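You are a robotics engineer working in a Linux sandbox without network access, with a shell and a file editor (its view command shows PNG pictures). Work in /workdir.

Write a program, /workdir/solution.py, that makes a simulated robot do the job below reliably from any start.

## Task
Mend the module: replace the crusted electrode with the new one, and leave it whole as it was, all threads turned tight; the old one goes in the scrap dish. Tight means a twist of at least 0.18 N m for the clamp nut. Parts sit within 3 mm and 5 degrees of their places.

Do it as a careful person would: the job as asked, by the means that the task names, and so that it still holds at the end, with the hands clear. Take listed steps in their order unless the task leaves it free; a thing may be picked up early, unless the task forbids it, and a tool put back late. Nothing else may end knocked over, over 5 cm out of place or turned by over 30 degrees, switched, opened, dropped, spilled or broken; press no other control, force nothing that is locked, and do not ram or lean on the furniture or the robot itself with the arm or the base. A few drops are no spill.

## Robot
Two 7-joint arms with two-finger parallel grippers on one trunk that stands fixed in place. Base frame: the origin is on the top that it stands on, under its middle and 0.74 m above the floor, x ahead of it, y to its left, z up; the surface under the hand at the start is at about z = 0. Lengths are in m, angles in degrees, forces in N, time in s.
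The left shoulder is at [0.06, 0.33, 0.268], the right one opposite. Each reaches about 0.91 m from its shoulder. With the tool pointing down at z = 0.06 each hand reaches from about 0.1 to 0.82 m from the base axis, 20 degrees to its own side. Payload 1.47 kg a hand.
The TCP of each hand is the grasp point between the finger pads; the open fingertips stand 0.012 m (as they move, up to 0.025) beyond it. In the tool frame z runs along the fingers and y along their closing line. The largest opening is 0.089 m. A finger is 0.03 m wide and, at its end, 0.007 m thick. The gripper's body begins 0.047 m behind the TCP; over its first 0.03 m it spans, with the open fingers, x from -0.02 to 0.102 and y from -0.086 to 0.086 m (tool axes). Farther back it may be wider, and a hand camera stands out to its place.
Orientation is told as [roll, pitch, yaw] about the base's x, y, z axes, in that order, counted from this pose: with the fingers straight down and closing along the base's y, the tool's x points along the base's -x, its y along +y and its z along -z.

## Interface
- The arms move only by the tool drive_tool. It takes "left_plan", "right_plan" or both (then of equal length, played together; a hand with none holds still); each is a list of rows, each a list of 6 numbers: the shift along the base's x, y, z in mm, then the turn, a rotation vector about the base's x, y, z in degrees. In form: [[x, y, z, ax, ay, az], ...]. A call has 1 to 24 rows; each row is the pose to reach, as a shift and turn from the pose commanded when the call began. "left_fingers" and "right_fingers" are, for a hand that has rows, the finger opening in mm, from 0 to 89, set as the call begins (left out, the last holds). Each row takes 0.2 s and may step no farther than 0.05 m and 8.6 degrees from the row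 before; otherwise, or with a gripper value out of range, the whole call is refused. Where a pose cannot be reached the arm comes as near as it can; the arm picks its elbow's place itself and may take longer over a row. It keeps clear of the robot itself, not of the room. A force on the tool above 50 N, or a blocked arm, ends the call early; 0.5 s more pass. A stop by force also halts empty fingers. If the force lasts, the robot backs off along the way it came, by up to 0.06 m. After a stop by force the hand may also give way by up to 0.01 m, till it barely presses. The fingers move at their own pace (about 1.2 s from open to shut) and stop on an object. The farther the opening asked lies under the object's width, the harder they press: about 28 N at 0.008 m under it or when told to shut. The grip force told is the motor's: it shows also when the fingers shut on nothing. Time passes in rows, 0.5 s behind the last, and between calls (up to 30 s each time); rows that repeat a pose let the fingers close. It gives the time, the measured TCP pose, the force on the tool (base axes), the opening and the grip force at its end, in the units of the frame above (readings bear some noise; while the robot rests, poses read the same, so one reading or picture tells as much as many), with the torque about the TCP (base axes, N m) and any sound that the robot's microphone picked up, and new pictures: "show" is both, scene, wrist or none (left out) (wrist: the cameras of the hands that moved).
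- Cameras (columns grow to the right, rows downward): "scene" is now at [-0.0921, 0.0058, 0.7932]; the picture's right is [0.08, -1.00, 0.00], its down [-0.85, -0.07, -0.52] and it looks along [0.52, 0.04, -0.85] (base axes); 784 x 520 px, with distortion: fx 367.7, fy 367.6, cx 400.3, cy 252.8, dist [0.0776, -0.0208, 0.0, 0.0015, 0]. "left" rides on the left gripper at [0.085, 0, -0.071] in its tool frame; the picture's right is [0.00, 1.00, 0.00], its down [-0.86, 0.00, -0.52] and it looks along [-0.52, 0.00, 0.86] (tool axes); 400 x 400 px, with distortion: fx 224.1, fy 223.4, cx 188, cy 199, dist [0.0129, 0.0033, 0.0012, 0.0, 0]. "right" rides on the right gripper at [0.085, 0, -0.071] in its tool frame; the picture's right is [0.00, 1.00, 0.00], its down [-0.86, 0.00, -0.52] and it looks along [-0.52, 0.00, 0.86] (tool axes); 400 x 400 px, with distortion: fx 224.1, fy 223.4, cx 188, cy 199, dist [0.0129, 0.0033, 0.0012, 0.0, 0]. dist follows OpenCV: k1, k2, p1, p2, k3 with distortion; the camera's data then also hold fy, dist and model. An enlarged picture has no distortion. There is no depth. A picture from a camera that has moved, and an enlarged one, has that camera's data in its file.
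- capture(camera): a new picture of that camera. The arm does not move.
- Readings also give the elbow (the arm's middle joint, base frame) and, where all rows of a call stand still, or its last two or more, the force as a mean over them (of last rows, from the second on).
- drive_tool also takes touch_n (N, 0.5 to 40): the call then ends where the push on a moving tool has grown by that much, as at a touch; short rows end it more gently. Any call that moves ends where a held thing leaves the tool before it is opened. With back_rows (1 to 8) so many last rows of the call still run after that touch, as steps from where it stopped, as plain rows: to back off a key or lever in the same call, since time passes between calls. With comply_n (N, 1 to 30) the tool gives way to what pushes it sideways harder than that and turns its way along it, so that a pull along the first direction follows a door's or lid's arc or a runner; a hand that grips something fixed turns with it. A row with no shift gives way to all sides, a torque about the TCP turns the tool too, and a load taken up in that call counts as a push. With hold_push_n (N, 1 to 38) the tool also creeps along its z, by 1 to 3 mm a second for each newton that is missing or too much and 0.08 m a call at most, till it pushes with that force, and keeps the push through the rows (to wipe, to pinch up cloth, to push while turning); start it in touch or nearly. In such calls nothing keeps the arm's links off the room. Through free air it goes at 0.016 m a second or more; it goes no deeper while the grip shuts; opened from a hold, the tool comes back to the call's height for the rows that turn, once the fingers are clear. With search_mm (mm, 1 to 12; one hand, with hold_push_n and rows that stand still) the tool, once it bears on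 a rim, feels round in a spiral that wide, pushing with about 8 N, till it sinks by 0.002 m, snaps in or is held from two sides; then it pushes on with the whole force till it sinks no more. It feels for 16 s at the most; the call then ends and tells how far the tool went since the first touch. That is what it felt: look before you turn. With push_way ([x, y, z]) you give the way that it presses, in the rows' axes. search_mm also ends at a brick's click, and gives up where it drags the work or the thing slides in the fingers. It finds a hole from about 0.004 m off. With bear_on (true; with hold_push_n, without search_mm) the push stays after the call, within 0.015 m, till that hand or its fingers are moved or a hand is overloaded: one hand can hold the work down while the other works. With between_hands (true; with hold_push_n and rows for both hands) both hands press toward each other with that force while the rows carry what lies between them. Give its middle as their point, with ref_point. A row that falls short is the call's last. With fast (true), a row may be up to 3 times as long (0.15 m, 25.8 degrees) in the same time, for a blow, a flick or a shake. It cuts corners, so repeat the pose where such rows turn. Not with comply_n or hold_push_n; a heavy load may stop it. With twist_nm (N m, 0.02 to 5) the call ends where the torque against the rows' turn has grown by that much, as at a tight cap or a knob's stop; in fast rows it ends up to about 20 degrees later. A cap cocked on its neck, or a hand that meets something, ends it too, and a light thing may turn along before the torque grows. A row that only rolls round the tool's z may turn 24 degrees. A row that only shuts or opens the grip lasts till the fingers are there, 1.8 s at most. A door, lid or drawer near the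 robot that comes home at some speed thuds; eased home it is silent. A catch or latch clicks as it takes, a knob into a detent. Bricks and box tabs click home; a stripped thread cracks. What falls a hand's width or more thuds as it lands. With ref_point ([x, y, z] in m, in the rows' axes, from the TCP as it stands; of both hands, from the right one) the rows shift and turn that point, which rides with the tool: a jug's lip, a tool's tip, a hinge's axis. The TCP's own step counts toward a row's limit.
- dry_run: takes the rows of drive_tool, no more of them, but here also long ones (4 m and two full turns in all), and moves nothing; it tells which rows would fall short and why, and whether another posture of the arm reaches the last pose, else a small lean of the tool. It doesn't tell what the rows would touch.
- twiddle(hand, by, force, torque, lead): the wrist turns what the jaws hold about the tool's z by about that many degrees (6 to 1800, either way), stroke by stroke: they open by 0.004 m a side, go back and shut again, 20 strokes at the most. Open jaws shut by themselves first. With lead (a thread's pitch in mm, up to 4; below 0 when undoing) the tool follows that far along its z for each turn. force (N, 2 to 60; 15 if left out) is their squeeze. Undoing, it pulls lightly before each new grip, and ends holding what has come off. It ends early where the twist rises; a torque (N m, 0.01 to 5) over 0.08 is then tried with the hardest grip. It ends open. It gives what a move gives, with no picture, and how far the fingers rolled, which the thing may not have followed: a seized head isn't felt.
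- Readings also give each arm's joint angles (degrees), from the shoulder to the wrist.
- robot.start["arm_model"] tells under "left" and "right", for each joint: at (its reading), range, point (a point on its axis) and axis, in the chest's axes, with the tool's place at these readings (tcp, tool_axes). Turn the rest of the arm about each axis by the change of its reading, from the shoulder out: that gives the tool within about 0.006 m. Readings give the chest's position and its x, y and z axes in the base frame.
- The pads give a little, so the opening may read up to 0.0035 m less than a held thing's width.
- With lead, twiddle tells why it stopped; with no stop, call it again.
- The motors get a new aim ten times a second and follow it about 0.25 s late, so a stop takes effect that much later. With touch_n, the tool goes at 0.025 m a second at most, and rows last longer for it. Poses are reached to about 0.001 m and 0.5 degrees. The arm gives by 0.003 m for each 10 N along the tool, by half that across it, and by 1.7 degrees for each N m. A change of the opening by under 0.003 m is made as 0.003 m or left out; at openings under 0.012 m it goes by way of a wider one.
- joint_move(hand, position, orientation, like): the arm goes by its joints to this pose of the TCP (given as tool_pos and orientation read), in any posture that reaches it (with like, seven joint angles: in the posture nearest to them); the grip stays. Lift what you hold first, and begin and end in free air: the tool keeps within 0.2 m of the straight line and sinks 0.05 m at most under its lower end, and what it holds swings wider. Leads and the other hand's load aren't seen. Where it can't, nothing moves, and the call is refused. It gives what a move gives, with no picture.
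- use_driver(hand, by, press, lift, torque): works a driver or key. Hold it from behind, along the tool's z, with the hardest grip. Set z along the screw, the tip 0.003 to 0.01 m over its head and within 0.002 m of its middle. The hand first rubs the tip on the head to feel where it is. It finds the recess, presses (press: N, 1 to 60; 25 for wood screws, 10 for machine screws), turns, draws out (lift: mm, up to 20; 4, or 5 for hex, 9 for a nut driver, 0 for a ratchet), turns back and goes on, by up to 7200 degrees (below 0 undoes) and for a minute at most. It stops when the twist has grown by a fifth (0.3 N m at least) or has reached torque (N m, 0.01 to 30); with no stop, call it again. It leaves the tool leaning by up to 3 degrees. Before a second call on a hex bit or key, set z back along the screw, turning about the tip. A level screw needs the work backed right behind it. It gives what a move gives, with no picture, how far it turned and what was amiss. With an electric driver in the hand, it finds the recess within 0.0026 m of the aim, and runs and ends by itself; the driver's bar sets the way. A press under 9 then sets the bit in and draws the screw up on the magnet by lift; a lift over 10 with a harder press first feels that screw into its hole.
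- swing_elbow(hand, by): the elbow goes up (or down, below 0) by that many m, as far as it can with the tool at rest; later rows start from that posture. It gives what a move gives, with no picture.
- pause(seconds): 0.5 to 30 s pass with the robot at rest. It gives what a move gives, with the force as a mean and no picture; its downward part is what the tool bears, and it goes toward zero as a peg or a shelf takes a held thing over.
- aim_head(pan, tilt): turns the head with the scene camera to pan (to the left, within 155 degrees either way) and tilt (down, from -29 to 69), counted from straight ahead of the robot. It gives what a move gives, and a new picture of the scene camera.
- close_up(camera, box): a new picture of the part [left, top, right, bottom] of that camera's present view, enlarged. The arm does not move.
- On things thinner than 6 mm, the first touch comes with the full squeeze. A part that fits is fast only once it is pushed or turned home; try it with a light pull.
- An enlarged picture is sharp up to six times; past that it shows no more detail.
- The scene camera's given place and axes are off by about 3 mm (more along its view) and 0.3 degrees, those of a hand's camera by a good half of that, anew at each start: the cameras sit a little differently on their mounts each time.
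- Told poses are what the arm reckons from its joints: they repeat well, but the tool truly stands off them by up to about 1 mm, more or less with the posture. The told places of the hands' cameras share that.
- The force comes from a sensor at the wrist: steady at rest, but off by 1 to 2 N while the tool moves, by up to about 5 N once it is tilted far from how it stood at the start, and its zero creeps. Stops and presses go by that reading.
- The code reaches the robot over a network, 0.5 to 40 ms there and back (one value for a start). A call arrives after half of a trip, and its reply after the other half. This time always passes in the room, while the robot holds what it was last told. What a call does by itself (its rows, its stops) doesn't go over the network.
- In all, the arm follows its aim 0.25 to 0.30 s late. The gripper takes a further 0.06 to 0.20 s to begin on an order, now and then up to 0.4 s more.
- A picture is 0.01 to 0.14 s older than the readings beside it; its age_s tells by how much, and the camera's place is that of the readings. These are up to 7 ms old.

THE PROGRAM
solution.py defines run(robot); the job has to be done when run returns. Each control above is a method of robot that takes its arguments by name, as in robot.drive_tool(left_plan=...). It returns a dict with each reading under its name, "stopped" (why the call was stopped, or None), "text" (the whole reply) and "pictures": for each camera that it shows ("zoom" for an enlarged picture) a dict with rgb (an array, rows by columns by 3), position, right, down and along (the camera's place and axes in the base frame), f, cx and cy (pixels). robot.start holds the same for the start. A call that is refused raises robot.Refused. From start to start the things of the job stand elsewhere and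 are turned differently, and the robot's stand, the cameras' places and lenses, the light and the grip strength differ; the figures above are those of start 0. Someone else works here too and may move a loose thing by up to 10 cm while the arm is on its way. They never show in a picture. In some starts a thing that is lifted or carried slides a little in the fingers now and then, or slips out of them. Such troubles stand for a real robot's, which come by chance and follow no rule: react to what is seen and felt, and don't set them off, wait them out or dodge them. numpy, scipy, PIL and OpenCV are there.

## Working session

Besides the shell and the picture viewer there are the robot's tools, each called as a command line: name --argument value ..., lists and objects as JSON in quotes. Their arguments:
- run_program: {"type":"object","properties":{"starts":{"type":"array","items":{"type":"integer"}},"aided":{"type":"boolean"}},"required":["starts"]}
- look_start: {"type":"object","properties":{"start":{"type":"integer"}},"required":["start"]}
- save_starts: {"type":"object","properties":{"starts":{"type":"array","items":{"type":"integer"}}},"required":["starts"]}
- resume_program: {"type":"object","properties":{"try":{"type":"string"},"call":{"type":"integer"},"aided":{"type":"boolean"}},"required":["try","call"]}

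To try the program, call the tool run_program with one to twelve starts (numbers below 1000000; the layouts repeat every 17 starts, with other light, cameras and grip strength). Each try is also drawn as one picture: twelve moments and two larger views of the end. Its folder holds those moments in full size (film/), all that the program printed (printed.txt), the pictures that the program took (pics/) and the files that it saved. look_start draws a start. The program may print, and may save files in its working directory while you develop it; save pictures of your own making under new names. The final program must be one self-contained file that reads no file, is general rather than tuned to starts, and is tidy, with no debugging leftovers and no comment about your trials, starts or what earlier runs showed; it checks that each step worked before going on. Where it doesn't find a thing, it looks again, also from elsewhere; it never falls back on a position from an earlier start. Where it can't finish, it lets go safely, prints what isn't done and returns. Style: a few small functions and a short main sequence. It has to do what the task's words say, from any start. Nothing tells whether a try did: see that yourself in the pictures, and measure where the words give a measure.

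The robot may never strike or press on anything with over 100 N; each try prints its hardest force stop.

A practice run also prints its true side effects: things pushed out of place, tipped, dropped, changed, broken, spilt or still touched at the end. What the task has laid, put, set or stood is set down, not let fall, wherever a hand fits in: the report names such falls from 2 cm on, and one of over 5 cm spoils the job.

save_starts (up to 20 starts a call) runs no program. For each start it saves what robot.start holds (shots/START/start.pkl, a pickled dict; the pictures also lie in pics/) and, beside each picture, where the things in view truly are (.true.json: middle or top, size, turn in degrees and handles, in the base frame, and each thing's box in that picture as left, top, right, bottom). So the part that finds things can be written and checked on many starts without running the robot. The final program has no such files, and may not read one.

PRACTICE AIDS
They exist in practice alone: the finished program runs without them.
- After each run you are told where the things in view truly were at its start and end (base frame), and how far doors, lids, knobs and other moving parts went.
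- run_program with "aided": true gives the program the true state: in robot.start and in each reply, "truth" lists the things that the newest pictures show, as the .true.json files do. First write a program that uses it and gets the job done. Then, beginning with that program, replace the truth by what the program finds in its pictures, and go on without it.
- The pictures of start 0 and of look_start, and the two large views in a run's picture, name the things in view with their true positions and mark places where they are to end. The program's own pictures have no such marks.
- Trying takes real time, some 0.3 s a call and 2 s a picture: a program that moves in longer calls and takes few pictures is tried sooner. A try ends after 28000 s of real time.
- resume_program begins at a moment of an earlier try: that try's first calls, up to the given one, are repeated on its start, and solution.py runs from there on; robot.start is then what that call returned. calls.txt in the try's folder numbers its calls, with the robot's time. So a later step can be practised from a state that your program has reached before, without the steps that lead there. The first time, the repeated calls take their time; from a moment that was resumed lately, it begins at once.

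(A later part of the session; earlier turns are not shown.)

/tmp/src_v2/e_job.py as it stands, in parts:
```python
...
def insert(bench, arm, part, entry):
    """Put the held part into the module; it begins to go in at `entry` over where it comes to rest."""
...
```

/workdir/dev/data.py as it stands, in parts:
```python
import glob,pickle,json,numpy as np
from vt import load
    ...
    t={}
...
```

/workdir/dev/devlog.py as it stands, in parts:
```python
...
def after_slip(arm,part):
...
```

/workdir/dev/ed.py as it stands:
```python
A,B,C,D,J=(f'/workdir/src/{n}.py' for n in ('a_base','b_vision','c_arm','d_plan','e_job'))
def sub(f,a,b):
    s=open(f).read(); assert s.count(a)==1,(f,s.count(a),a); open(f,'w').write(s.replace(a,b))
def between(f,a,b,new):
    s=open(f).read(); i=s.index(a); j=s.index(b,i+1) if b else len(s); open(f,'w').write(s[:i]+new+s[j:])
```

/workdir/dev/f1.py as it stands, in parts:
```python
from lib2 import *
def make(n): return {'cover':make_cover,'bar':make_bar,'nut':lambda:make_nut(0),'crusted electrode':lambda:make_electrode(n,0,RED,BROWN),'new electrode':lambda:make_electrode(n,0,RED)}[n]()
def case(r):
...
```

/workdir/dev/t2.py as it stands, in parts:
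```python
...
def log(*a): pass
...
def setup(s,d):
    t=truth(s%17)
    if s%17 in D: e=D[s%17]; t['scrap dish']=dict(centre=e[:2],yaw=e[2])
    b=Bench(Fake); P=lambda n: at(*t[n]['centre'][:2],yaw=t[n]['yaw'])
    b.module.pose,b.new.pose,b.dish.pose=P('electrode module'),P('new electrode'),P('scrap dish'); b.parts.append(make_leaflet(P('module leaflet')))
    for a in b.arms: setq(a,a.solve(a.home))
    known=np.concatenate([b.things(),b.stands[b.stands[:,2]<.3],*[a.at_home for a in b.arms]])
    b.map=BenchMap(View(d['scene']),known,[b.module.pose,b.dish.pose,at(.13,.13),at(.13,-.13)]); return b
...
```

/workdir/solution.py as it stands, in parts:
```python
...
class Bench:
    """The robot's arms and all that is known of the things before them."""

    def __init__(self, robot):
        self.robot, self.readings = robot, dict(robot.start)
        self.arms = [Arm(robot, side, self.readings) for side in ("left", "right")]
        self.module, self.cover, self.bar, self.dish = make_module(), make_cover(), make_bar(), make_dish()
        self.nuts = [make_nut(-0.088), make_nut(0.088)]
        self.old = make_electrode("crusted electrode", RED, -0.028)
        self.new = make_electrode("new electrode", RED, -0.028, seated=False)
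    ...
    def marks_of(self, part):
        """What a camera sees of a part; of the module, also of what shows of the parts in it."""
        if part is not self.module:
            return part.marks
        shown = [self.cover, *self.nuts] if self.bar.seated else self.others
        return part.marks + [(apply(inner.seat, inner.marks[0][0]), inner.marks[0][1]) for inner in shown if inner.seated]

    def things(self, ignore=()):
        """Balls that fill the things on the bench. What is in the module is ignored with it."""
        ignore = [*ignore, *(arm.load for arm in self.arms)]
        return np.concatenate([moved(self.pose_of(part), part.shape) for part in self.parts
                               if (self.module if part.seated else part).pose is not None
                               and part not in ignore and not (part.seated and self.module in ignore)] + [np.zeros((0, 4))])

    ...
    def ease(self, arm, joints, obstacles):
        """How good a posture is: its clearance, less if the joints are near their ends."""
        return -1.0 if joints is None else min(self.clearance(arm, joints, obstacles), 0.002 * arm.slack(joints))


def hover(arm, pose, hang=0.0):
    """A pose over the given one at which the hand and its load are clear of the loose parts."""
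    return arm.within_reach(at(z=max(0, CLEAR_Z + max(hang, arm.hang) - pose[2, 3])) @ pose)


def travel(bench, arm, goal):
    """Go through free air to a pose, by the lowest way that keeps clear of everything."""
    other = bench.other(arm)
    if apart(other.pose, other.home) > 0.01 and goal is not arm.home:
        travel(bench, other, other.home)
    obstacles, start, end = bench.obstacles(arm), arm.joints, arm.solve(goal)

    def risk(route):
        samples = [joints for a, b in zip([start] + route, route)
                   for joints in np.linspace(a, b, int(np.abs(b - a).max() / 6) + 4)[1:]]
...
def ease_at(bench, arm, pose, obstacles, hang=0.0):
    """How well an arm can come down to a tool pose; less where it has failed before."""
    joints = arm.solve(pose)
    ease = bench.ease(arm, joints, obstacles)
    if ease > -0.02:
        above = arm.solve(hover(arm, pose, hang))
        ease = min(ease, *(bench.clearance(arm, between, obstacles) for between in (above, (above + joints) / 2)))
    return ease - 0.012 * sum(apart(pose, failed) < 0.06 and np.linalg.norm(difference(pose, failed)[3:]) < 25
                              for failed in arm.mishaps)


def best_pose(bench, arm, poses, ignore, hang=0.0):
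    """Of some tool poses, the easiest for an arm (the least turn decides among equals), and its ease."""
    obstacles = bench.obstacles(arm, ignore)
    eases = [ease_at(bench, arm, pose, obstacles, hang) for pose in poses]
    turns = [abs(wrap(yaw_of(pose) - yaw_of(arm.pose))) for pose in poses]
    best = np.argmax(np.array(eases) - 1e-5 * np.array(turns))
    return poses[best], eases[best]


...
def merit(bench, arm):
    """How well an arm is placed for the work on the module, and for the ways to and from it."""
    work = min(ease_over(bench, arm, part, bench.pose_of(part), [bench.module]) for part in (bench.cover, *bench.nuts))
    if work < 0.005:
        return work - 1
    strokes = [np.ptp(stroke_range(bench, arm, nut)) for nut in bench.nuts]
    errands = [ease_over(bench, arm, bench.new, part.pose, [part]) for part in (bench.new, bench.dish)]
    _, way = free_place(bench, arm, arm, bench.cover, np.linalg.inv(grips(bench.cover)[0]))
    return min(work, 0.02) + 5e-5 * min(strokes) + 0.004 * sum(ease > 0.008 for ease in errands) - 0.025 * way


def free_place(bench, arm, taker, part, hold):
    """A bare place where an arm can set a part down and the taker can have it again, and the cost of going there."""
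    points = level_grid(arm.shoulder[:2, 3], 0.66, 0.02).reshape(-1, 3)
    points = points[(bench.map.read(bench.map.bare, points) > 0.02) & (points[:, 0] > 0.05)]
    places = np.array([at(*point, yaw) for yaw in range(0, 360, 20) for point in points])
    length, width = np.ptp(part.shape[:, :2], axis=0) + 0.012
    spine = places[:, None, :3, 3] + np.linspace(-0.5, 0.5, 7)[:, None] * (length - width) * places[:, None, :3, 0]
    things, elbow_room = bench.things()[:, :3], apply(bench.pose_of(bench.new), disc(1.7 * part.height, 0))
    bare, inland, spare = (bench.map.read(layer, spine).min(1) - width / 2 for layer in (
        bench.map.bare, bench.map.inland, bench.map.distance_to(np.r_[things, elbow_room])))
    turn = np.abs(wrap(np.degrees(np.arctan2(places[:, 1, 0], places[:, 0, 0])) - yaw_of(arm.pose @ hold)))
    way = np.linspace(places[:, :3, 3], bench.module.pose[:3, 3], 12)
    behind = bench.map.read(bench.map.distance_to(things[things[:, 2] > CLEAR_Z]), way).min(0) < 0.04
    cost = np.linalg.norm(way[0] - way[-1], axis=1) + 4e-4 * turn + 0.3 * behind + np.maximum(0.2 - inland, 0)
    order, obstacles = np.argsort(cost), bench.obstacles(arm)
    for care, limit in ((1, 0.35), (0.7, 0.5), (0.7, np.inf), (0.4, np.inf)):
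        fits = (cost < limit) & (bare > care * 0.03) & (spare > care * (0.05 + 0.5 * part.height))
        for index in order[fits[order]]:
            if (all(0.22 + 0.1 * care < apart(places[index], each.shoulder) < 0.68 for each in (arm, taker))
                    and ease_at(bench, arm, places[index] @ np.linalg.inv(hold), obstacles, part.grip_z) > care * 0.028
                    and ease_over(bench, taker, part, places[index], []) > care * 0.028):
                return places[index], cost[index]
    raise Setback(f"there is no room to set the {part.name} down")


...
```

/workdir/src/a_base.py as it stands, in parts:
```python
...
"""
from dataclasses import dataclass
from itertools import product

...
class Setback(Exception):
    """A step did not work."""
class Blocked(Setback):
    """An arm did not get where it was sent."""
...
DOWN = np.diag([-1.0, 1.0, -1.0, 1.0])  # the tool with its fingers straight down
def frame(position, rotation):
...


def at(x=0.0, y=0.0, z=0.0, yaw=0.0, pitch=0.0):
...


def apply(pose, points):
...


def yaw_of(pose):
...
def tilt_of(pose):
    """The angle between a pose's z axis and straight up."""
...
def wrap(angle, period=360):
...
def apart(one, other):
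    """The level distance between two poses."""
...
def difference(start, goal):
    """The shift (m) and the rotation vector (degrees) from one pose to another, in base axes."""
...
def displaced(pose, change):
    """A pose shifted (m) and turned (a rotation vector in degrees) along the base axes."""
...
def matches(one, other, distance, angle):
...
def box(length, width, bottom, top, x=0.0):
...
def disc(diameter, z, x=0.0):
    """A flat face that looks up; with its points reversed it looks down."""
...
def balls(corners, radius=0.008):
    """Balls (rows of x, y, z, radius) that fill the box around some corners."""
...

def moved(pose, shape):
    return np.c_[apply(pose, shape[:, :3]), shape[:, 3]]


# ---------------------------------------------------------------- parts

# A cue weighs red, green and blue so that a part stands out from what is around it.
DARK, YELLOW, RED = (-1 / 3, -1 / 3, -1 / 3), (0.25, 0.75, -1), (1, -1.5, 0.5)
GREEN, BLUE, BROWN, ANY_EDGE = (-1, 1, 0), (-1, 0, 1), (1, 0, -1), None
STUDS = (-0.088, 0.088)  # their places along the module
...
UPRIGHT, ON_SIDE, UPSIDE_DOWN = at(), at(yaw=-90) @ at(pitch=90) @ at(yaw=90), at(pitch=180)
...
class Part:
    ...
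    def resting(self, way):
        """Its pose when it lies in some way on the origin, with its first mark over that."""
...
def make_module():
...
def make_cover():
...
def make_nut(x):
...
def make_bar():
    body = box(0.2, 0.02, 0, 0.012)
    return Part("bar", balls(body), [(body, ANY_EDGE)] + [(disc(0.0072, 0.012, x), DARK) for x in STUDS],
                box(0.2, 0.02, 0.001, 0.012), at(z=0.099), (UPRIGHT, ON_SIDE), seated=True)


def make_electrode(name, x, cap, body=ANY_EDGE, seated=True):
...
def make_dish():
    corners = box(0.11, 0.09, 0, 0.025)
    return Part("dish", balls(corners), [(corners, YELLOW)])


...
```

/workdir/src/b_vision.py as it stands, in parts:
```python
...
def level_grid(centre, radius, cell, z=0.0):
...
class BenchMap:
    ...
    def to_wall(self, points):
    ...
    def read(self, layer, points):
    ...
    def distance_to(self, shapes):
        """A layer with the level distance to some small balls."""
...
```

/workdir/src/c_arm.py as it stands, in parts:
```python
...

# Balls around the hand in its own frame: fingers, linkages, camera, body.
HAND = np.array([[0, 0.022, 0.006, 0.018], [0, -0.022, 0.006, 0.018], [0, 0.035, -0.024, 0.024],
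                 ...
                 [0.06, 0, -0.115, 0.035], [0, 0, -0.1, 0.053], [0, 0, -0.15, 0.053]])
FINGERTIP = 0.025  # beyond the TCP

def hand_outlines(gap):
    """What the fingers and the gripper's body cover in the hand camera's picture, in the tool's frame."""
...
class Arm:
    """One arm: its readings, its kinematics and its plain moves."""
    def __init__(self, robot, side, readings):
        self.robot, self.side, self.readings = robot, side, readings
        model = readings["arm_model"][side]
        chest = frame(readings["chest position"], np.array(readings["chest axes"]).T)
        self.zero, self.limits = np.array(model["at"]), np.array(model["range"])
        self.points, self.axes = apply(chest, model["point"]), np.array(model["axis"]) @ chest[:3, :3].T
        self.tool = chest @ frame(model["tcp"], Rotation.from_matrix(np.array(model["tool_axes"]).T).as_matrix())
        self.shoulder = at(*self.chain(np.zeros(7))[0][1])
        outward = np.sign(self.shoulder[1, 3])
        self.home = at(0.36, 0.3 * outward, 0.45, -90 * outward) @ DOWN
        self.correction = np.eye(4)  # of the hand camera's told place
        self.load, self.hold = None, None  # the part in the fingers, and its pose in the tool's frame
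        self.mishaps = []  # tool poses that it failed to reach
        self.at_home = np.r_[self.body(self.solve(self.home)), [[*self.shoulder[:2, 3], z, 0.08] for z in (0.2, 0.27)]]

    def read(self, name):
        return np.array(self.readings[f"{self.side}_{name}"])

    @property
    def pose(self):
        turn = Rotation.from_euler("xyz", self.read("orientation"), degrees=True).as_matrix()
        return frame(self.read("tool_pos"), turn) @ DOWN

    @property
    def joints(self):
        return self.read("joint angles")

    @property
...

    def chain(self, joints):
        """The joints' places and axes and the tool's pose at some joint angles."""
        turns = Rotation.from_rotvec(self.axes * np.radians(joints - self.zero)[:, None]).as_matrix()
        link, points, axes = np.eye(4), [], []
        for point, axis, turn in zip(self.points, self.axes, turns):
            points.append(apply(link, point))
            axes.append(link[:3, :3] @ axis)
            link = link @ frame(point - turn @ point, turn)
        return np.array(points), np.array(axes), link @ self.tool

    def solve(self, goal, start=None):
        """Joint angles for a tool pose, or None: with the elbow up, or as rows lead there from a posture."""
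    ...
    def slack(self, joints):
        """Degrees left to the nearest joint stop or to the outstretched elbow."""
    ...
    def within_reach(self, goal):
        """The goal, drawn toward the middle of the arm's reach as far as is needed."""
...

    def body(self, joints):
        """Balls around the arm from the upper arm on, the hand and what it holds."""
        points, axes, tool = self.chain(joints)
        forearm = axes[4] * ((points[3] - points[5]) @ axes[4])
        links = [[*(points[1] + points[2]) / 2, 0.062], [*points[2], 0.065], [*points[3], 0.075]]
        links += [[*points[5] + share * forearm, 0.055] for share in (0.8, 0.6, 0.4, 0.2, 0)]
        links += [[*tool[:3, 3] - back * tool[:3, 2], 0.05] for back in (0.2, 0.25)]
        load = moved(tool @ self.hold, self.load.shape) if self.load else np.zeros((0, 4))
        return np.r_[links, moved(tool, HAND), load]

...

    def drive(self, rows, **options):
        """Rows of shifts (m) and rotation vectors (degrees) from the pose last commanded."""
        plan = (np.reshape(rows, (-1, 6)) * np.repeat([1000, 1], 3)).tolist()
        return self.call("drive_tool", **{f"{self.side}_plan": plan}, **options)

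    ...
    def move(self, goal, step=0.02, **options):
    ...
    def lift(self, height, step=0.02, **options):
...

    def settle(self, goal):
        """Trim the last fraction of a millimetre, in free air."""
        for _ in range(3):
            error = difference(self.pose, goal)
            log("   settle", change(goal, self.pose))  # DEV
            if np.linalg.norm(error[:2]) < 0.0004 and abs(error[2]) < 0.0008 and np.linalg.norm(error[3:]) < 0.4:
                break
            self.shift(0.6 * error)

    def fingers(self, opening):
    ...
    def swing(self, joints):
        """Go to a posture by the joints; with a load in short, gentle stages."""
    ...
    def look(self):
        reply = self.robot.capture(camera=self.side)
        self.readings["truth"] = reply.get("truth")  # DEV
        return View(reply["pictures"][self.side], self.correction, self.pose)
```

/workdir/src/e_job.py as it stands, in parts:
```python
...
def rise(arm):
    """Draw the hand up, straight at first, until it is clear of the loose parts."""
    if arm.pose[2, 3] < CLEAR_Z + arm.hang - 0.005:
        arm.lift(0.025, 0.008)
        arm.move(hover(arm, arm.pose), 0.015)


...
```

View /tmp/m.png

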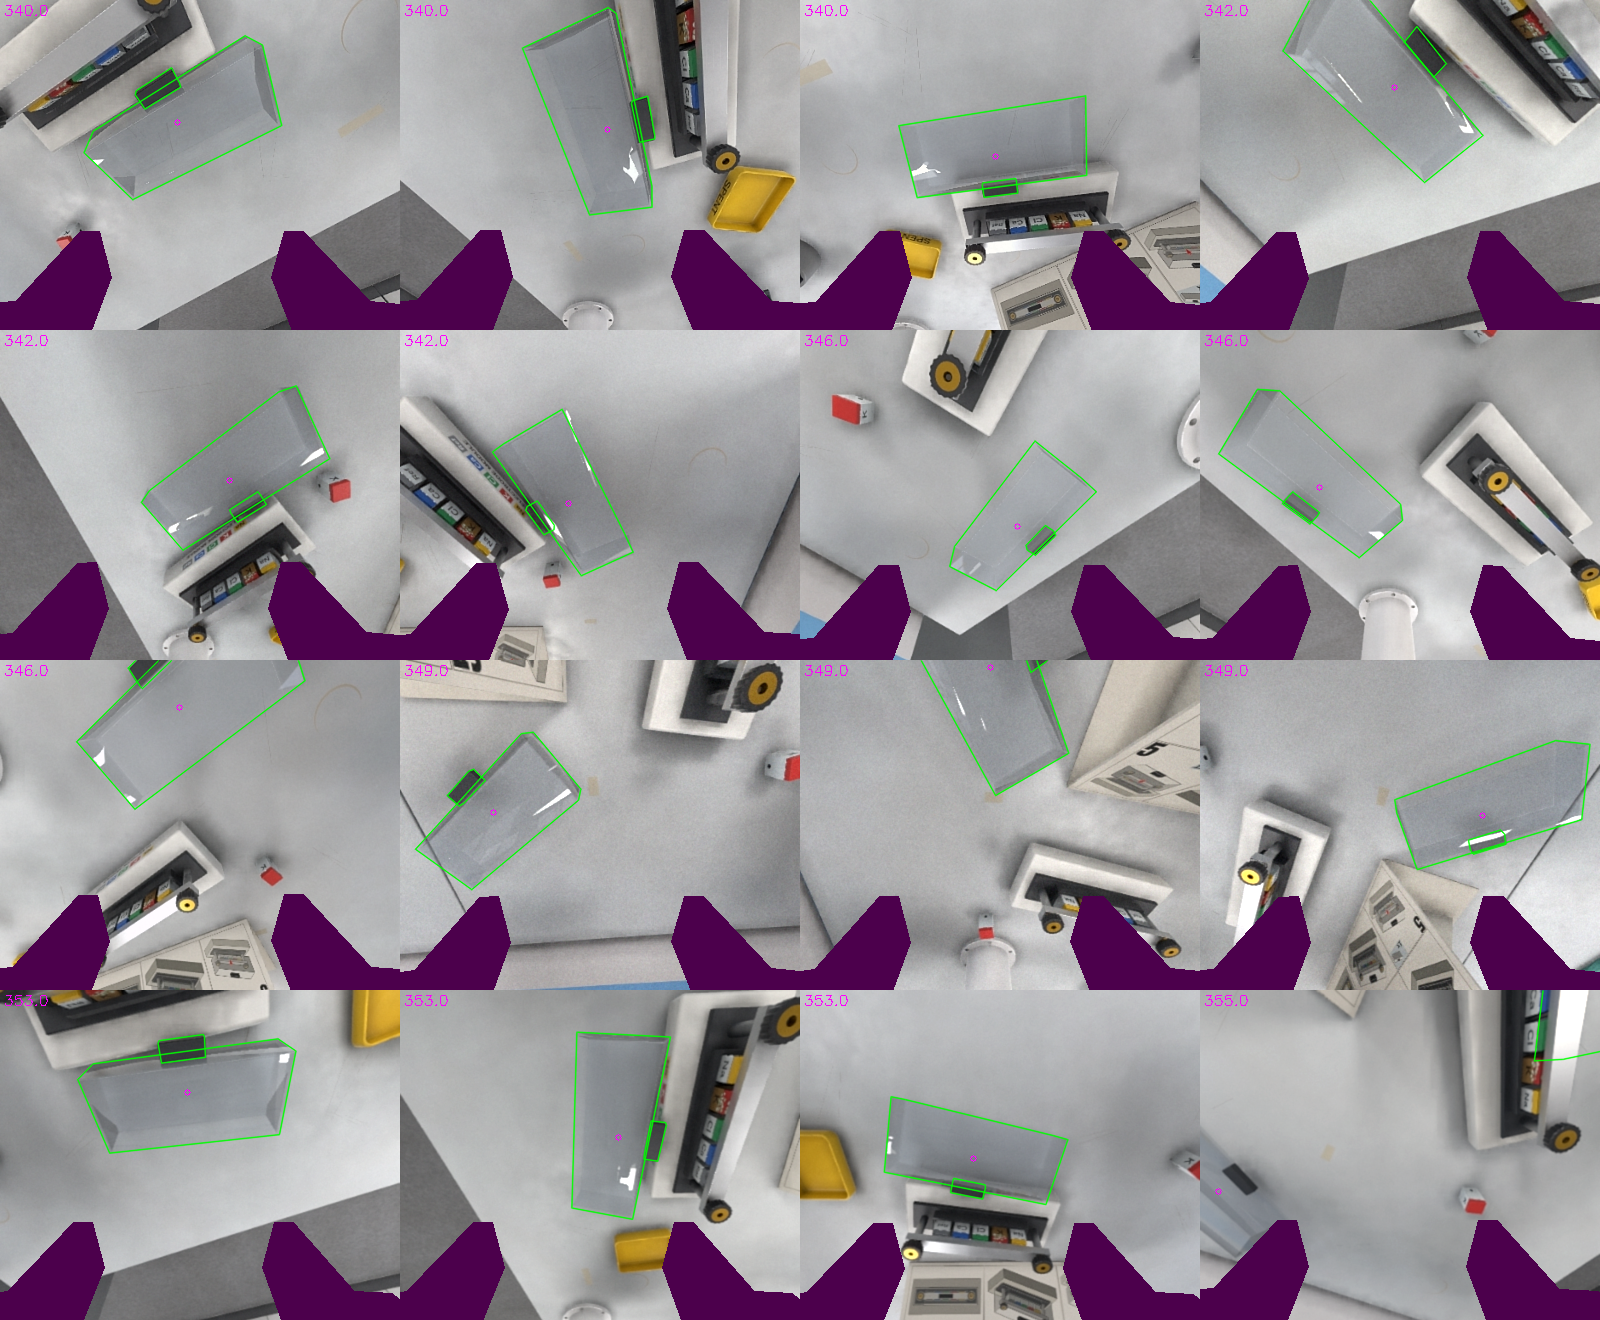

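```bash
cd /workdir; python3 - <<'EOF'
import sys; sys.path.insert(0,'dev')
from ed import *
sub(A,'from dataclasses import dataclass\nfrom itertools import product','from contextlib import suppress\nfrom dataclasses import dataclass\nfrom itertools import chain, islice, product')
sub(A,'''                box(0.2, 0.02, 0.001, 0.012), at(z=0.099), (UPRIGHT, ON_SIDE), seated=True)''','''                box(0.2, 0.02, 0.001, 0.012), at(z=0.099), seated=True)''')
sub(A,'''    return Part("dish", balls(corners), [(corners, YELLOW)])''','''    shape = balls(corners)
    return Part("dish", shape[(np.abs(shape[:, :2]) > [0.045, 0.035]).any(1)], [(corners, YELLOW)])''')
sub(A,'''def moved(pose, shape):
    return np.c_[apply(pose, shape[:, :3]), shape[:, 3]]
''','''def moved(pose, shape):
    return np.c_[apply(pose, shape[:, :3]), shape[:, 3]]


def bottom_of(shape):
    return (shape[:, 2] - shape[:, 3]).min()
''')
between(C,'# Balls around the hand','FINGERTIP =','''# Balls around the hand in its own frame: its body with the camera and the linkages, and its fingers.
PALM = np.array([[0, 0, -0.15, 0.053], [0, 0, -0.1, 0.053], [0.06, 0, -0.115, 0.035], [0.04, 0, -0.08, 0.034],
                 [0.078, 0.03, -0.076, 0.03], [0.078, -0.03, -0.076, 0.03],
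                 [0, 0.055, -0.072, 0.032], [0, -0.055, -0.072, 0.032]])
FINGERS = np.array([[0, 0.035, -0.024, 0.024], [0, -0.035, -0.024, 0.024],
                    [0, 0.022, 0.006, 0.018], [0, -0.022, 0.006, 0.018]])
''')
between(C,'    @property\n    def hang','    def chain','')
sub(C,'def chain(self','def linkage(self')
s=open(C).read().replace('self.chain(','self.linkage('); open(C,'w').write(s)
between(C,'    def body(','    def drive','''    def hand(self, tool):
        """Balls around the hand and what it holds, at a tool pose."""
        load = moved(self.hold, self.load.shape) if self.load else np.zeros((0, 4))
        return moved(tool, np.r_[PALM, FINGERS, load])

    def body(self, joints):
        """Ten balls around the arm from the upper arm on, followed by those around the hand."""
        points, axes, tool = self.linkage(joints)
        forearm = axes[4] * ((points[3] - points[5]) @ axes[4])
        links = [[*(points[1] + points[2]) / 2, 0.062], [*points[2], 0.065], [*points[3], 0.075]]
        links += [[*points[5] + share * forearm, 0.055] for share in (0.8, 0.6, 0.4, 0.2, 0)]
        links += [[*tool[:3, 3] - back * tool[:3, 2], 0.05] for back in (0.2, 0.25)]
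        return np.r_[links, self.hand(tool)]

    def call(self, control, **arguments):
        """Use a control; gives why it stopped early, if it did."""
        try:
            reply = getattr(self.robot, control)(**arguments)
        except self.robot.Refused as refusal:
            raise Blocked(f"{control} was refused: {refusal}") from None
        self.readings.update(reply)
        if self.load and self.read("finger_gap") < self.load.width(self.hold) - 0.006:
            part, self.load = self.load, None
            part.pose, part.lost = self.pose @ self.hold, True
            after_slip(self, part, reply)  # DEV
            raise Setback(f"the {part.name} slipped out of the fingers")
        return reply["stopped"]

''')
sub(C,'''    def settle(self, goal):''','''    def follow(self, poses):
        """Go smoothly and gently through some poses."""
        path = []
        for start, end in zip([self.pose] + poses, poses):
            leg = difference(start, end)
            count = int(max(np.linalg.norm(leg[:3]) / 0.012, np.linalg.norm(leg[3:]) / 6)) + 1
            path += [displaced(start, leg * (step + 1) / count) for step in range(count)]
        for stretch in np.array_split(path, len(path) // 24 + 1):
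            if self.drive([difference(self.pose, pose) for pose in stretch]) or not matches(self.pose, stretch[-1], 0.005, 3):
                raise Blocked(f"the {self.side} arm fell short")

    def settle(self, goal):''')
sub(C,'self.correction, self.pose)','self.correction, self.pose, hand_outlines(self.read("finger_gap")))')
EOF
cat > src/d_plan.py <<'EOF'
# ---------------------------------------------------------------- the bench, and planning on it

TRUNK = np.array([[-0.01, 0, z, 0.055 if z < 0.1 else 0.04] for z in np.arange(0.03, 0.6, 0.04)])
CLEAR_Z = 0.175  # a hand or its load is clear of all loose parts above this height
ROOMY = 0.03  # a clearance past which more does not matter
HEADROOM = 0.014  # under what is carried
MOST_LEAN = 62  # of the tool


class Bench:
    """The robot's arms and all that is known of the things before them."""

    def __init__(self, robot):
        self.robot, self.readings = robot, dict(robot.start)
        self.arms = [Arm(robot, side, self.readings) for side in ("left", "right")]
        self.module, self.cover, self.bar, self.dish = make_module(), make_cover(), make_bar(), make_dish()
        self.nuts = [make_nut(x) for x in STUDS]
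        self.old = make_electrode("crusted electrode", -0.028, RED, BROWN)
        self.new = make_electrode("new electrode", -0.028, RED, seated=False)
        self.others = [make_electrode("electrode", x, cap) for x, cap in ((-0.056, YELLOW), (0, GREEN), (0.028, BLUE))]
        self.parts = [self.module, self.cover, self.bar, self.dish, *self.nuts, self.old, self.new]
        bases = [[*arm.shoulder[:2, 3], z, 0.068] for arm in self.arms for z in (0.03, 0.08, 0.13)]
        self.stands = np.r_[TRUNK, bases]
        self.map, self.worker = None, None

    def other(self, arm):
        return self.arms[1 - self.arms.index(arm)]

    def pose_of(self, part):
        return self.module.pose @ part.seat if part.seated else part.pose

    def marks_of(self, part):
        """What a camera sees of a part; of the module, also of what shows of the parts in it."""
        if part is not self.module:
            return part.marks
        shown = [self.cover, *self.nuts] if self.bar.seated else self.others
        return part.marks + [(apply(inner.seat, inner.marks[0][0]), inner.marks[0][1]) for inner in shown if inner.seated]

    def things(self, ignore=()):
        """Balls that fill the things on the bench. What is in the module is ignored with it."""
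        ignore = [*ignore, *(arm.load for arm in self.arms)]
        present = [part for part in self.parts if part not in ignore and (
            part.pose is not None if not part.seated else self.module not in ignore and self.module.pose is not None)]
        return np.concatenate([np.zeros((0, 4))] + [moved(self.pose_of(part), part.shape) for part in present])

    def obstacles(self, arm, ignore=()):
        return np.r_[self.things(ignore), self.stands, self.other(arm).at_home]

    def clearance(self, arm, joints, obstacles):
        body = arm.body(joints)
        to_things = (cdist(body[:, :3], obstacles[:, :3]) - obstacles[:, 3]).min(1)
        gaps = np.minimum(to_things, self.map.to_wall(body) if self.map else 1) - body[:, 3]
        return min(gaps.min(), 3 * bottom_of(body[:10 + len(PALM)]), ROOMY)

    def ease(self, arm, joints, obstacles):
        """How good a posture is: its clearance, less if the joints are near their ends."""
        return -1.0 if joints is None else min(self.clearance(arm, joints, obstacles), 0.002 * arm.slack(joints))


def hover(arm, pose):
    """A pose over the given one at which the hand and its load are clear of the loose parts."""
    return arm.within_reach(at(z=max(0, CLEAR_Z - bottom_of(arm.hand(pose)))) @ pose)


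def rise(arm):
    """Draw the hand up, straight at first, until it is clear of the loose parts."""
    if bottom_of(arm.hand(arm.pose)) < CLEAR_Z - 0.005:
        arm.lift(0.025, 0.008)
        arm.move(hover(arm, arm.pose), 0.015)


def travel(bench, arm, goal):
    """Go through free air to a pose, by the lowest way that keeps clear of everything."""
    other = bench.other(arm)
    if apart(other.pose, other.home) > 0.01 and goal is not arm.home:
        travel(bench, other, other.home)
    obstacles, start, end = bench.obstacles(arm), arm.joints, arm.solve(goal)

    def risk(route):
        samples = [joints for a, b in zip([start] + route, route)
                   for joints in np.linspace(a, b, int(np.abs(b - a).max() / 6) + 4)[1:]]
        gaps = np.array([bench.clearance(arm, joints, obstacles) for joints in samples])
        return ((1 - gaps / ROOMY) ** 3).mean() + 5 * max(0, 1 - gaps.min() / 0.015) ** 2

    def by_way_of(height):
        ups = [at(z=height - pose[2, 3]) @ pose for pose in (arm.pose, goal) if pose[2, 3] < height - 0.01]
        return [arm.solve(arm.within_reach(pose)) for pose in ups] + [end]

    routes = [(risk([end]), [end])]
    for height in (0.26, 0.32, 0.38, 0.44, 0.5):
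        if routes[-1][0] > 0.05 * len(routes):
            route = by_way_of(height)
            routes.append((risk(route) + 0.03 * len(routes), route))
    len(routes) > 1 and log("travel", arm.side, [round(r, 2) for r, _ in routes])  # DEV
    try:
        for joints in min(routes, key=lambda option: option[0])[1]:
            arm.swing(joints)
    except Blocked:
        arm.mishaps.append(goal)
        raise


def rise_needed(shape, obstacles):
    """How far some balls have to rise to pass over the bench and the obstacles."""
    over = (shape[:, 3:] + obstacles[:, 3] + HEADROOM) ** 2 - cdist(shape[:, :2], obstacles[:, :2], "sqeuclidean")
    rises = (obstacles[:, 2] + np.sqrt(np.abs(over)) - shape[:, 2:3])[over > 0]
    return rises.max(initial=HEADROOM - bottom_of(shape))


def low_way(bench, arm, goal):
    """Tool poses that lead to just over a goal, low over what is on the way; None if the arm cannot follow them."""
    obstacles, joints, end = bench.obstacles(arm), arm.joints, arm.solve(goal)
    if end is None:
        return None
    count = int(max(np.abs(end - joints).max() / 4, apart(arm.pose, goal) / 0.008)) + 2
    track = [arm.pose] + [arm.linkage(between)[2] for between in np.linspace(joints, end, count)[1:]]
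    heights = [pose[2, 3] + rise_needed(arm.hand(pose), obstacles[obstacles[:, 2] < 0.3]) for pose in track]
    way = [at(z=height - pose[2, 3]) @ pose for pose, height in zip(track, ndimage.maximum_filter1d(heights, 3))]
    for pose in way:
        joints = arm.solve(pose, joints)
        if bench.ease(arm, joints, obstacles) < 0.006:
            return None
    return None if arm.solve(goal, joints) is None else way


def carry(bench, arm, goal):
    """Take what the hand holds to a point over a tool pose, and no higher than is needed."""
    way = low_way(bench, arm, goal)
    log("carry", arm.load.name, way and "%d up to %.3f, ends %.3f over" % (len(way), max(p[2, 3] for p in way), way[-1][2, 3] - goal[2, 3]))  # DEV
    if way:
        with suppress(Blocked):
            return arm.follow(way)
        log("carry blocked", arm.readings["stopped"], arm.joints, arm.readings["text"][:300])  # DEV
    rise(arm)
    travel(bench, arm, hover(arm, goal))


def clear_of(tool, floor):
    """A tool pose, raised until the fingertips are clear of a level floor."""
    return at(z=max(0, floor - apply(tool, box(0.03, 0.04, FINGERTIP, FINGERTIP))[:, 2].min())) @ tool


def grips(part, pose=at(), any_way=False):
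    """Tool poses at which the fingers can take a part at a pose: from over its top, or in any way."""
    yaws = range(0, 360, 30 if part.round else 90 if any_way else 180)
    pitches = [0, 180] + [sign * pitch for sign in (1, -1) for pitch in (20, 33, 45, 60, 90, 120, 135, 150)]
    skews = (0, 15, -15) if any_way and not part.round and tilt_of(pose) < 1 else (0,)
    tools = []
    for yaw, pitch, skew in product(yaws, pitches if any_way else [0], skews):
        grip = at(*part.knob.mean(0), yaw + skew, pitch) @ DOWN @ at(z=0.015 - FINGERTIP)
        tool = clear_of(pose @ clear_of(grip, part.knob[:, 2].min()), 0.001)
        if tilt_of(tool @ DOWN) < MOST_LEAN and abs(tool[2, 1]) < 0.45 and part.width(np.linalg.inv(grip)) < 0.06:
            tools.append(tool)
    return tools


def hold_of(part, pose, tool):
    """How a part at a pose comes to lie in the tool's frame when the fingers shut on it."""
    hold = np.linalg.inv(tool) @ pose
    across, middle = hold[1, :3] * [1, 1, 0], apply(hold, part.knob.mean(0))
    turn = np.cross(hold[:3, :3] @ (across if part.round else across.round()), [0, 1, 0])
    return frame(middle * [1, 0, 1], Rotation.from_rotvec(turn).as_matrix()) @ at(*-middle) @ hold


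def landing(part, hold):
    """The most upright pose, on the origin, in which a part can be set down from a hold."""
    held = DOWN @ hold
    lean = np.degrees(np.arctan2(held[0, 2], held[2, 2]))
    rests = [part.resting(at(yaw=-yaw_of(held)) @ at(pitch=tilt - lean) @ held) for tilt in (0, 90, -90, 180)]
    tools = [rest @ np.linalg.inv(hold) for rest in rests]
    return rests[np.argmax([tilt_of(tool @ DOWN) < MOST_LEAN + 3 and bottom_of(moved(tool, PALM)) > 0.005 for tool in tools])]


def ease_at(bench, arm, pose, obstacles):
    """How well an arm can come down to a tool pose; less where it has failed before."""
    joints = arm.solve(pose)
    ease = bench.ease(arm, joints, obstacles)
    if ease > -0.02:
        try:
            above = arm.solve(hover(arm, pose))
        except Setback:
            return -1.0
        ease = min(ease, *(bench.clearance(arm, between, obstacles) for between in (above, (above + joints) / 2)))
    return ease - 0.012 * sum(matches(pose, failed, 0.2, 25) and apart(pose, failed) < 0.06 for failed in arm.mishaps)


def best_pose(bench, arm, poses, ignore, drawbacks=0):
    """Of some tool poses, the easiest for an arm (the least turn decides among equals), and its ease."""
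    obstacles = bench.obstacles(arm, ignore)
    eases = np.array([ease_at(bench, arm, pose, obstacles) for pose in poses]) - drawbacks
    turns = np.array([abs(wrap(yaw_of(pose) - yaw_of(arm.pose))) for pose in poses])
    best = np.argmax(eases - 1e-5 * turns)
    return poses[best], eases[best]


def best_grip(bench, arm, part, any_way=False):
    """The best tool pose for taking a part, and its ease: one that leans little and lets it be stood upright."""
    pose = bench.pose_of(part)
    tools = grips(part, pose, any_way)
    if not tools:
        return arm.home, -1.0
    drawbacks = [1e-4 * tilt_of(tool @ DOWN) + 3e-4 * tilt_of(landing(part, hold_of(part, pose, tool))) for tool in tools]
    in_module = apart(pose, bench.module.pose @ part.seat) < 0.015 and pose[2, 3] > 0.03
    return best_pose(bench, arm, tools, [part] + [bench.module] * in_module, np.array(drawbacks))


def stroke_range(bench, arm, place):
    """Tool yaws (low, middle, high) through which the hand can turn at a place; it sets out from the middle."""
    obstacles = bench.obstacles(arm, [bench.module])

    def farthest(middle, step, least):
        joints, reached = None, middle
        for yaw in middle + step * np.arange(14):
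            joints = arm.solve(at(*place[:3, 3], yaw) @ DOWN, joints)
            if bench.ease(arm, joints, obstacles) < least:
                break
            reached = yaw
        return reached

    x, y = (place - arm.shoulder)[:2, 3]
    for least in (0.018, 0.01, 0.003):
        ranges = [(farthest(middle, -10, least), middle, farthest(middle, 10, least))
                  for middle in np.degrees(np.arctan2(y, x)) + 180 + np.array([0, 50, -50, 100, -100])]
        widest = max(ranges, key=lambda yaws: round(yaws[2] - yaws[0]))
        if widest[2] - widest[0] > 100:
            break
    return widest


def ease_in_dish(bench, arm):
    return best_pose(bench, arm, grips(bench.old, bench.dish.pose) + grips(bench.old, bench.dish.pose @ at(yaw=90)), [bench.dish])[1]


def merit(bench, arm):
    """How well an arm is placed for the work on the module, and for the ways to and from it."""
    work = min(best_grip(bench, arm, part)[1] for part in (bench.cover, *bench.nuts))
    if work < 0.005:
        return work - 1
    strokes = [np.ptp(stroke_range(bench, arm, grips(nut, bench.pose_of(nut))[0])) for nut in bench.nuts]
    errands = sum(ease > 0.008 for ease in (best_grip(bench, arm, bench.new)[1], ease_in_dish(bench, arm)))
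    _, way = free_place(bench, arm, arm, bench.cover, np.linalg.inv(grips(bench.cover)[0]))
    return min(work, 0.02) + 5e-5 * min(strokes) + 0.004 * errands - 0.025 * way


def free_place(bench, arm, taker, part, hold):
    """A bare place where an arm can set a part down and the taker can have it again, and the cost of going there."""
    points = level_grid(arm.shoulder[:2, 3], 0.66, 0.02).reshape(-1, 3)
    points = points[(bench.map.read(bench.map.bare, points) > 0.02) & (points[:, 0] > 0.05)]
    yaws, rest = np.repeat(np.arange(0, 360, 20), len(points)), landing(part, hold)
    points, tool = np.tile(points, (18, 1)), rest @ np.linalg.inv(hold)
    length, width, height = np.ptp(apply(rest, part.corners), axis=0)
    along = np.c_[np.cos(np.radians(yaws)), np.sin(np.radians(yaws)), 0 * yaws]
    spine = points + np.linspace(-0.5, 0.5, 7)[:, None, None] * (length - width) * along
    things, elbow_room = bench.things()[:, :3], apply(bench.pose_of(bench.new), disc(1.7 * height, 0))
    bare, inland, spare = (bench.map.read(layer, spine).min(0) - width / 2 for layer in (
        bench.map.bare, bench.map.inland, bench.map.distance_to(np.r_[things, elbow_room])))
    way, turn = np.linspace(points, bench.module.pose[:3, 3], 12), np.abs(wrap(yaws + yaw_of(tool) - yaw_of(arm.pose)))
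    behind = bench.map.read(bench.map.distance_to(things[things[:, 2] > CLEAR_Z]), way).min(0) < 0.04
    cost = np.linalg.norm(way[0] - way[-1], axis=1) + 4e-4 * turn + 0.3 * behind + np.maximum(0.2 - inland, 0)
    order, obstacles = np.argsort(cost), bench.obstacles(arm)
    for care, limit in ((1, 0.35), (0.7, 0.5), (0.7, np.inf), (0.4, np.inf)):
        fits = (cost < limit) & (bare > care * 0.03) & (spare > care * (0.05 + 0.5 * height))
        for index in order[fits[order]]:
            spot = at(*points[index], yaws[index])
            if (all(0.22 + 0.1 * care < apart(spot, each.shoulder) < 0.68 for each in (arm, taker))
                    and ease_at(bench, arm, spot @ tool, obstacles) > care * 0.028
                    and best_pose(bench, taker, grips(part, spot), [part])[1] > care * 0.028):
                return spot @ rest, cost[index]
    raise Setback(f"there is no room to set the {part.name} down")
EOF
cat dev/t6.py; grep -n "def setup" -A22 dev/t2.py; grep -h "slip" -A2 runs/021*/log.txt | head -30
```

```text
from t2 import *
import glob
np.set_printoptions(suppress=True,precision=3,linewidth=200)
def scene(s): return {'scene':load(sorted(glob.glob(f'runs/0[12]*_start{s}/pics/00[1-9]_scene.png'))[-1])}
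def worst(b,arm,q,obs):
    body=arm.body(q); D=cdist(body[:,:3],obs[:,:3])-obs[:,3]-body[:,3:]; i,j=np.unravel_index(D.argmin(),D.shape); return round(D.min(),3),i,obs[j], round((b.map.to_wall(body)-body[:,3]).min(),3)
if __name__=='__main__':
    b=setup(1,scene(1)); w=b.worker=b.arms[1]; p=b.cover
    T,e=best_pose(b,w,[b.pose_of(p)@g for g in grips(p)],[b.module]); 
    for g in grips(p):
        T=b.pose_of(p)@g if p.seated else p.pose@g
        setq(w,w.solve(T)); w.load,w.hold=p,np.linalg.inv(g); setq(w,w.solve(hover(w,T)))
        pl=free_place(b,w,w); goal=hover(w,pl@g); print(pl[:3,3],yaw_of(pl),goal[:3,3],w.solve(goal),w.joints, worst(b,w,w.solve(goal),b.obstacles(w)), worst(b,w,w.solve(pl@g),b.obstacles(w)))
9:def setup(s,d):
10-    t=truth(s%17)
11-    if s%17 in D: e=D[s%17]; t['scrap dish']=dict(centre=e[:2],yaw=e[2])
12-    b=Bench(Fake); P=lambda n: at(*t[n]['centre'][:2],yaw=t[n]['yaw'])
13-    b.module.pose,b.new.pose,b.dish.pose=P('electrode module'),P('new electrode'),P('scrap dish'); b.parts.append(make_leaflet(P('module leaflet')))
14-    for a in b.arms: setq(a,a.solve(a.home))
15-    known=np.concatenate([b.things(),b.stands[b.stands[:,2]<.3],*[a.at_home for a in b.arms]])
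16-    b.map=BenchMap(View(d['scene']),known,[b.module.pose,b.dish.pose,at(.13,.13),at(.13,-.13)]); return b
17-if __name__=='__main__':
18-  ims=[]; done=set()
19-  for s,d in surveys()[::-1]:
20-    if s%17 in done: continue
21-    done.add(s%17); t0=time.time(); b=setup(s,d); m=b.map
22-    me=[merit(b,a) for a in b.arms]; w=b.worker=b.arms[np.argmax(me)]
23-    line=f'{s%17:2d} {w.side:5s} merit {me[0]:.3f} {me[1]:.3f} strokes {[int(np.ptp(stroke_range(b,w,n))) for n in b.nuts]} new {ease_over(b,w,b.new,b.new.pose,[]):.3f} dish {[round(float(ease_over(b,a,b.new,b.dish.pose,[b.dish])),3) for a in (w,b.other(w))]}'
24-    if ease_over(b,w,b.new,b.new.pose,[])<0.008:
25-        for a in b.arms:
26-            T,e=best_pose(b,a,[b.new.pose@g for g in grips(b.new,True)],[b.new]); line+=f' lean {a.side} {e:.3f} {np.degrees(np.arccos(-T[2,2])):.0f}'
27-    for p in (b.cover,*b.nuts,b.bar):
28-        T,e=best_pose(b,w,[b.pose_of(p)@g for g in grips(p)],[b.module]); setq(w,w.solve(T)); w.load,w.hold=p,np.linalg.inv(T)@b.pose_of(p); p.pose=b.pose_of(p); p.seated=False
29-        try: p.pose=free_place(b,w,w)
30-        except Setback as x: line+=str(x)
31-        w.load=None
 322.9 slip bar at [0.208 0.073 0.176]
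 322.9    truth {'centre': [0.209, 0.074, 0.105], 'yaw': -142.0, 'tilt': 0}
 322.9    truth {'centre': [0.209, 0.074, 0.105], 'yaw': -142.0, 'tilt': 0}
 322.9 SETBACK the bar slipped out of the fingers
 326.8 == find the crusted electrode
 326.8 travel left [0.0]
--
 356.4 slip crusted electrode at [ 0.296 -0.073  0.24 ]
 356.4    truth {'centre': [0.291, -0.323, 0.013], 'yaw': 26.0, 'tilt': 90}
 356.4    truth {'centre': [0.291, -0.323, 0.013], 'yaw': 26.0, 'tilt': 90}
 356.4 SETBACK the crusted electrode slipped out of the fingers
 362.4 travel left [0.0]
 363.4 locate crusted electrode [0.07] 0.07 (-5.5 -5.0 0.0 | 0.0 -0.0 3.2) truth err -0.2 244.5 yaw -71.1 z 0.013 tilt 90
--
  51.1 slip cover at [0.277 0.19  0.131]
  51.1    truth {'centre': [0.276, 0.19, 0.101], 'yaw': -157.0, 'tilt': 0}
  51.1    truth {'centre': [0.276, 0.19, 0.101], 'yaw': -157.0, 'tilt': 0}
  51.1 SETBACK the cover slipped out of the fingers
  55.0 == take a nut off
  56.9 travel left [0.0]
```

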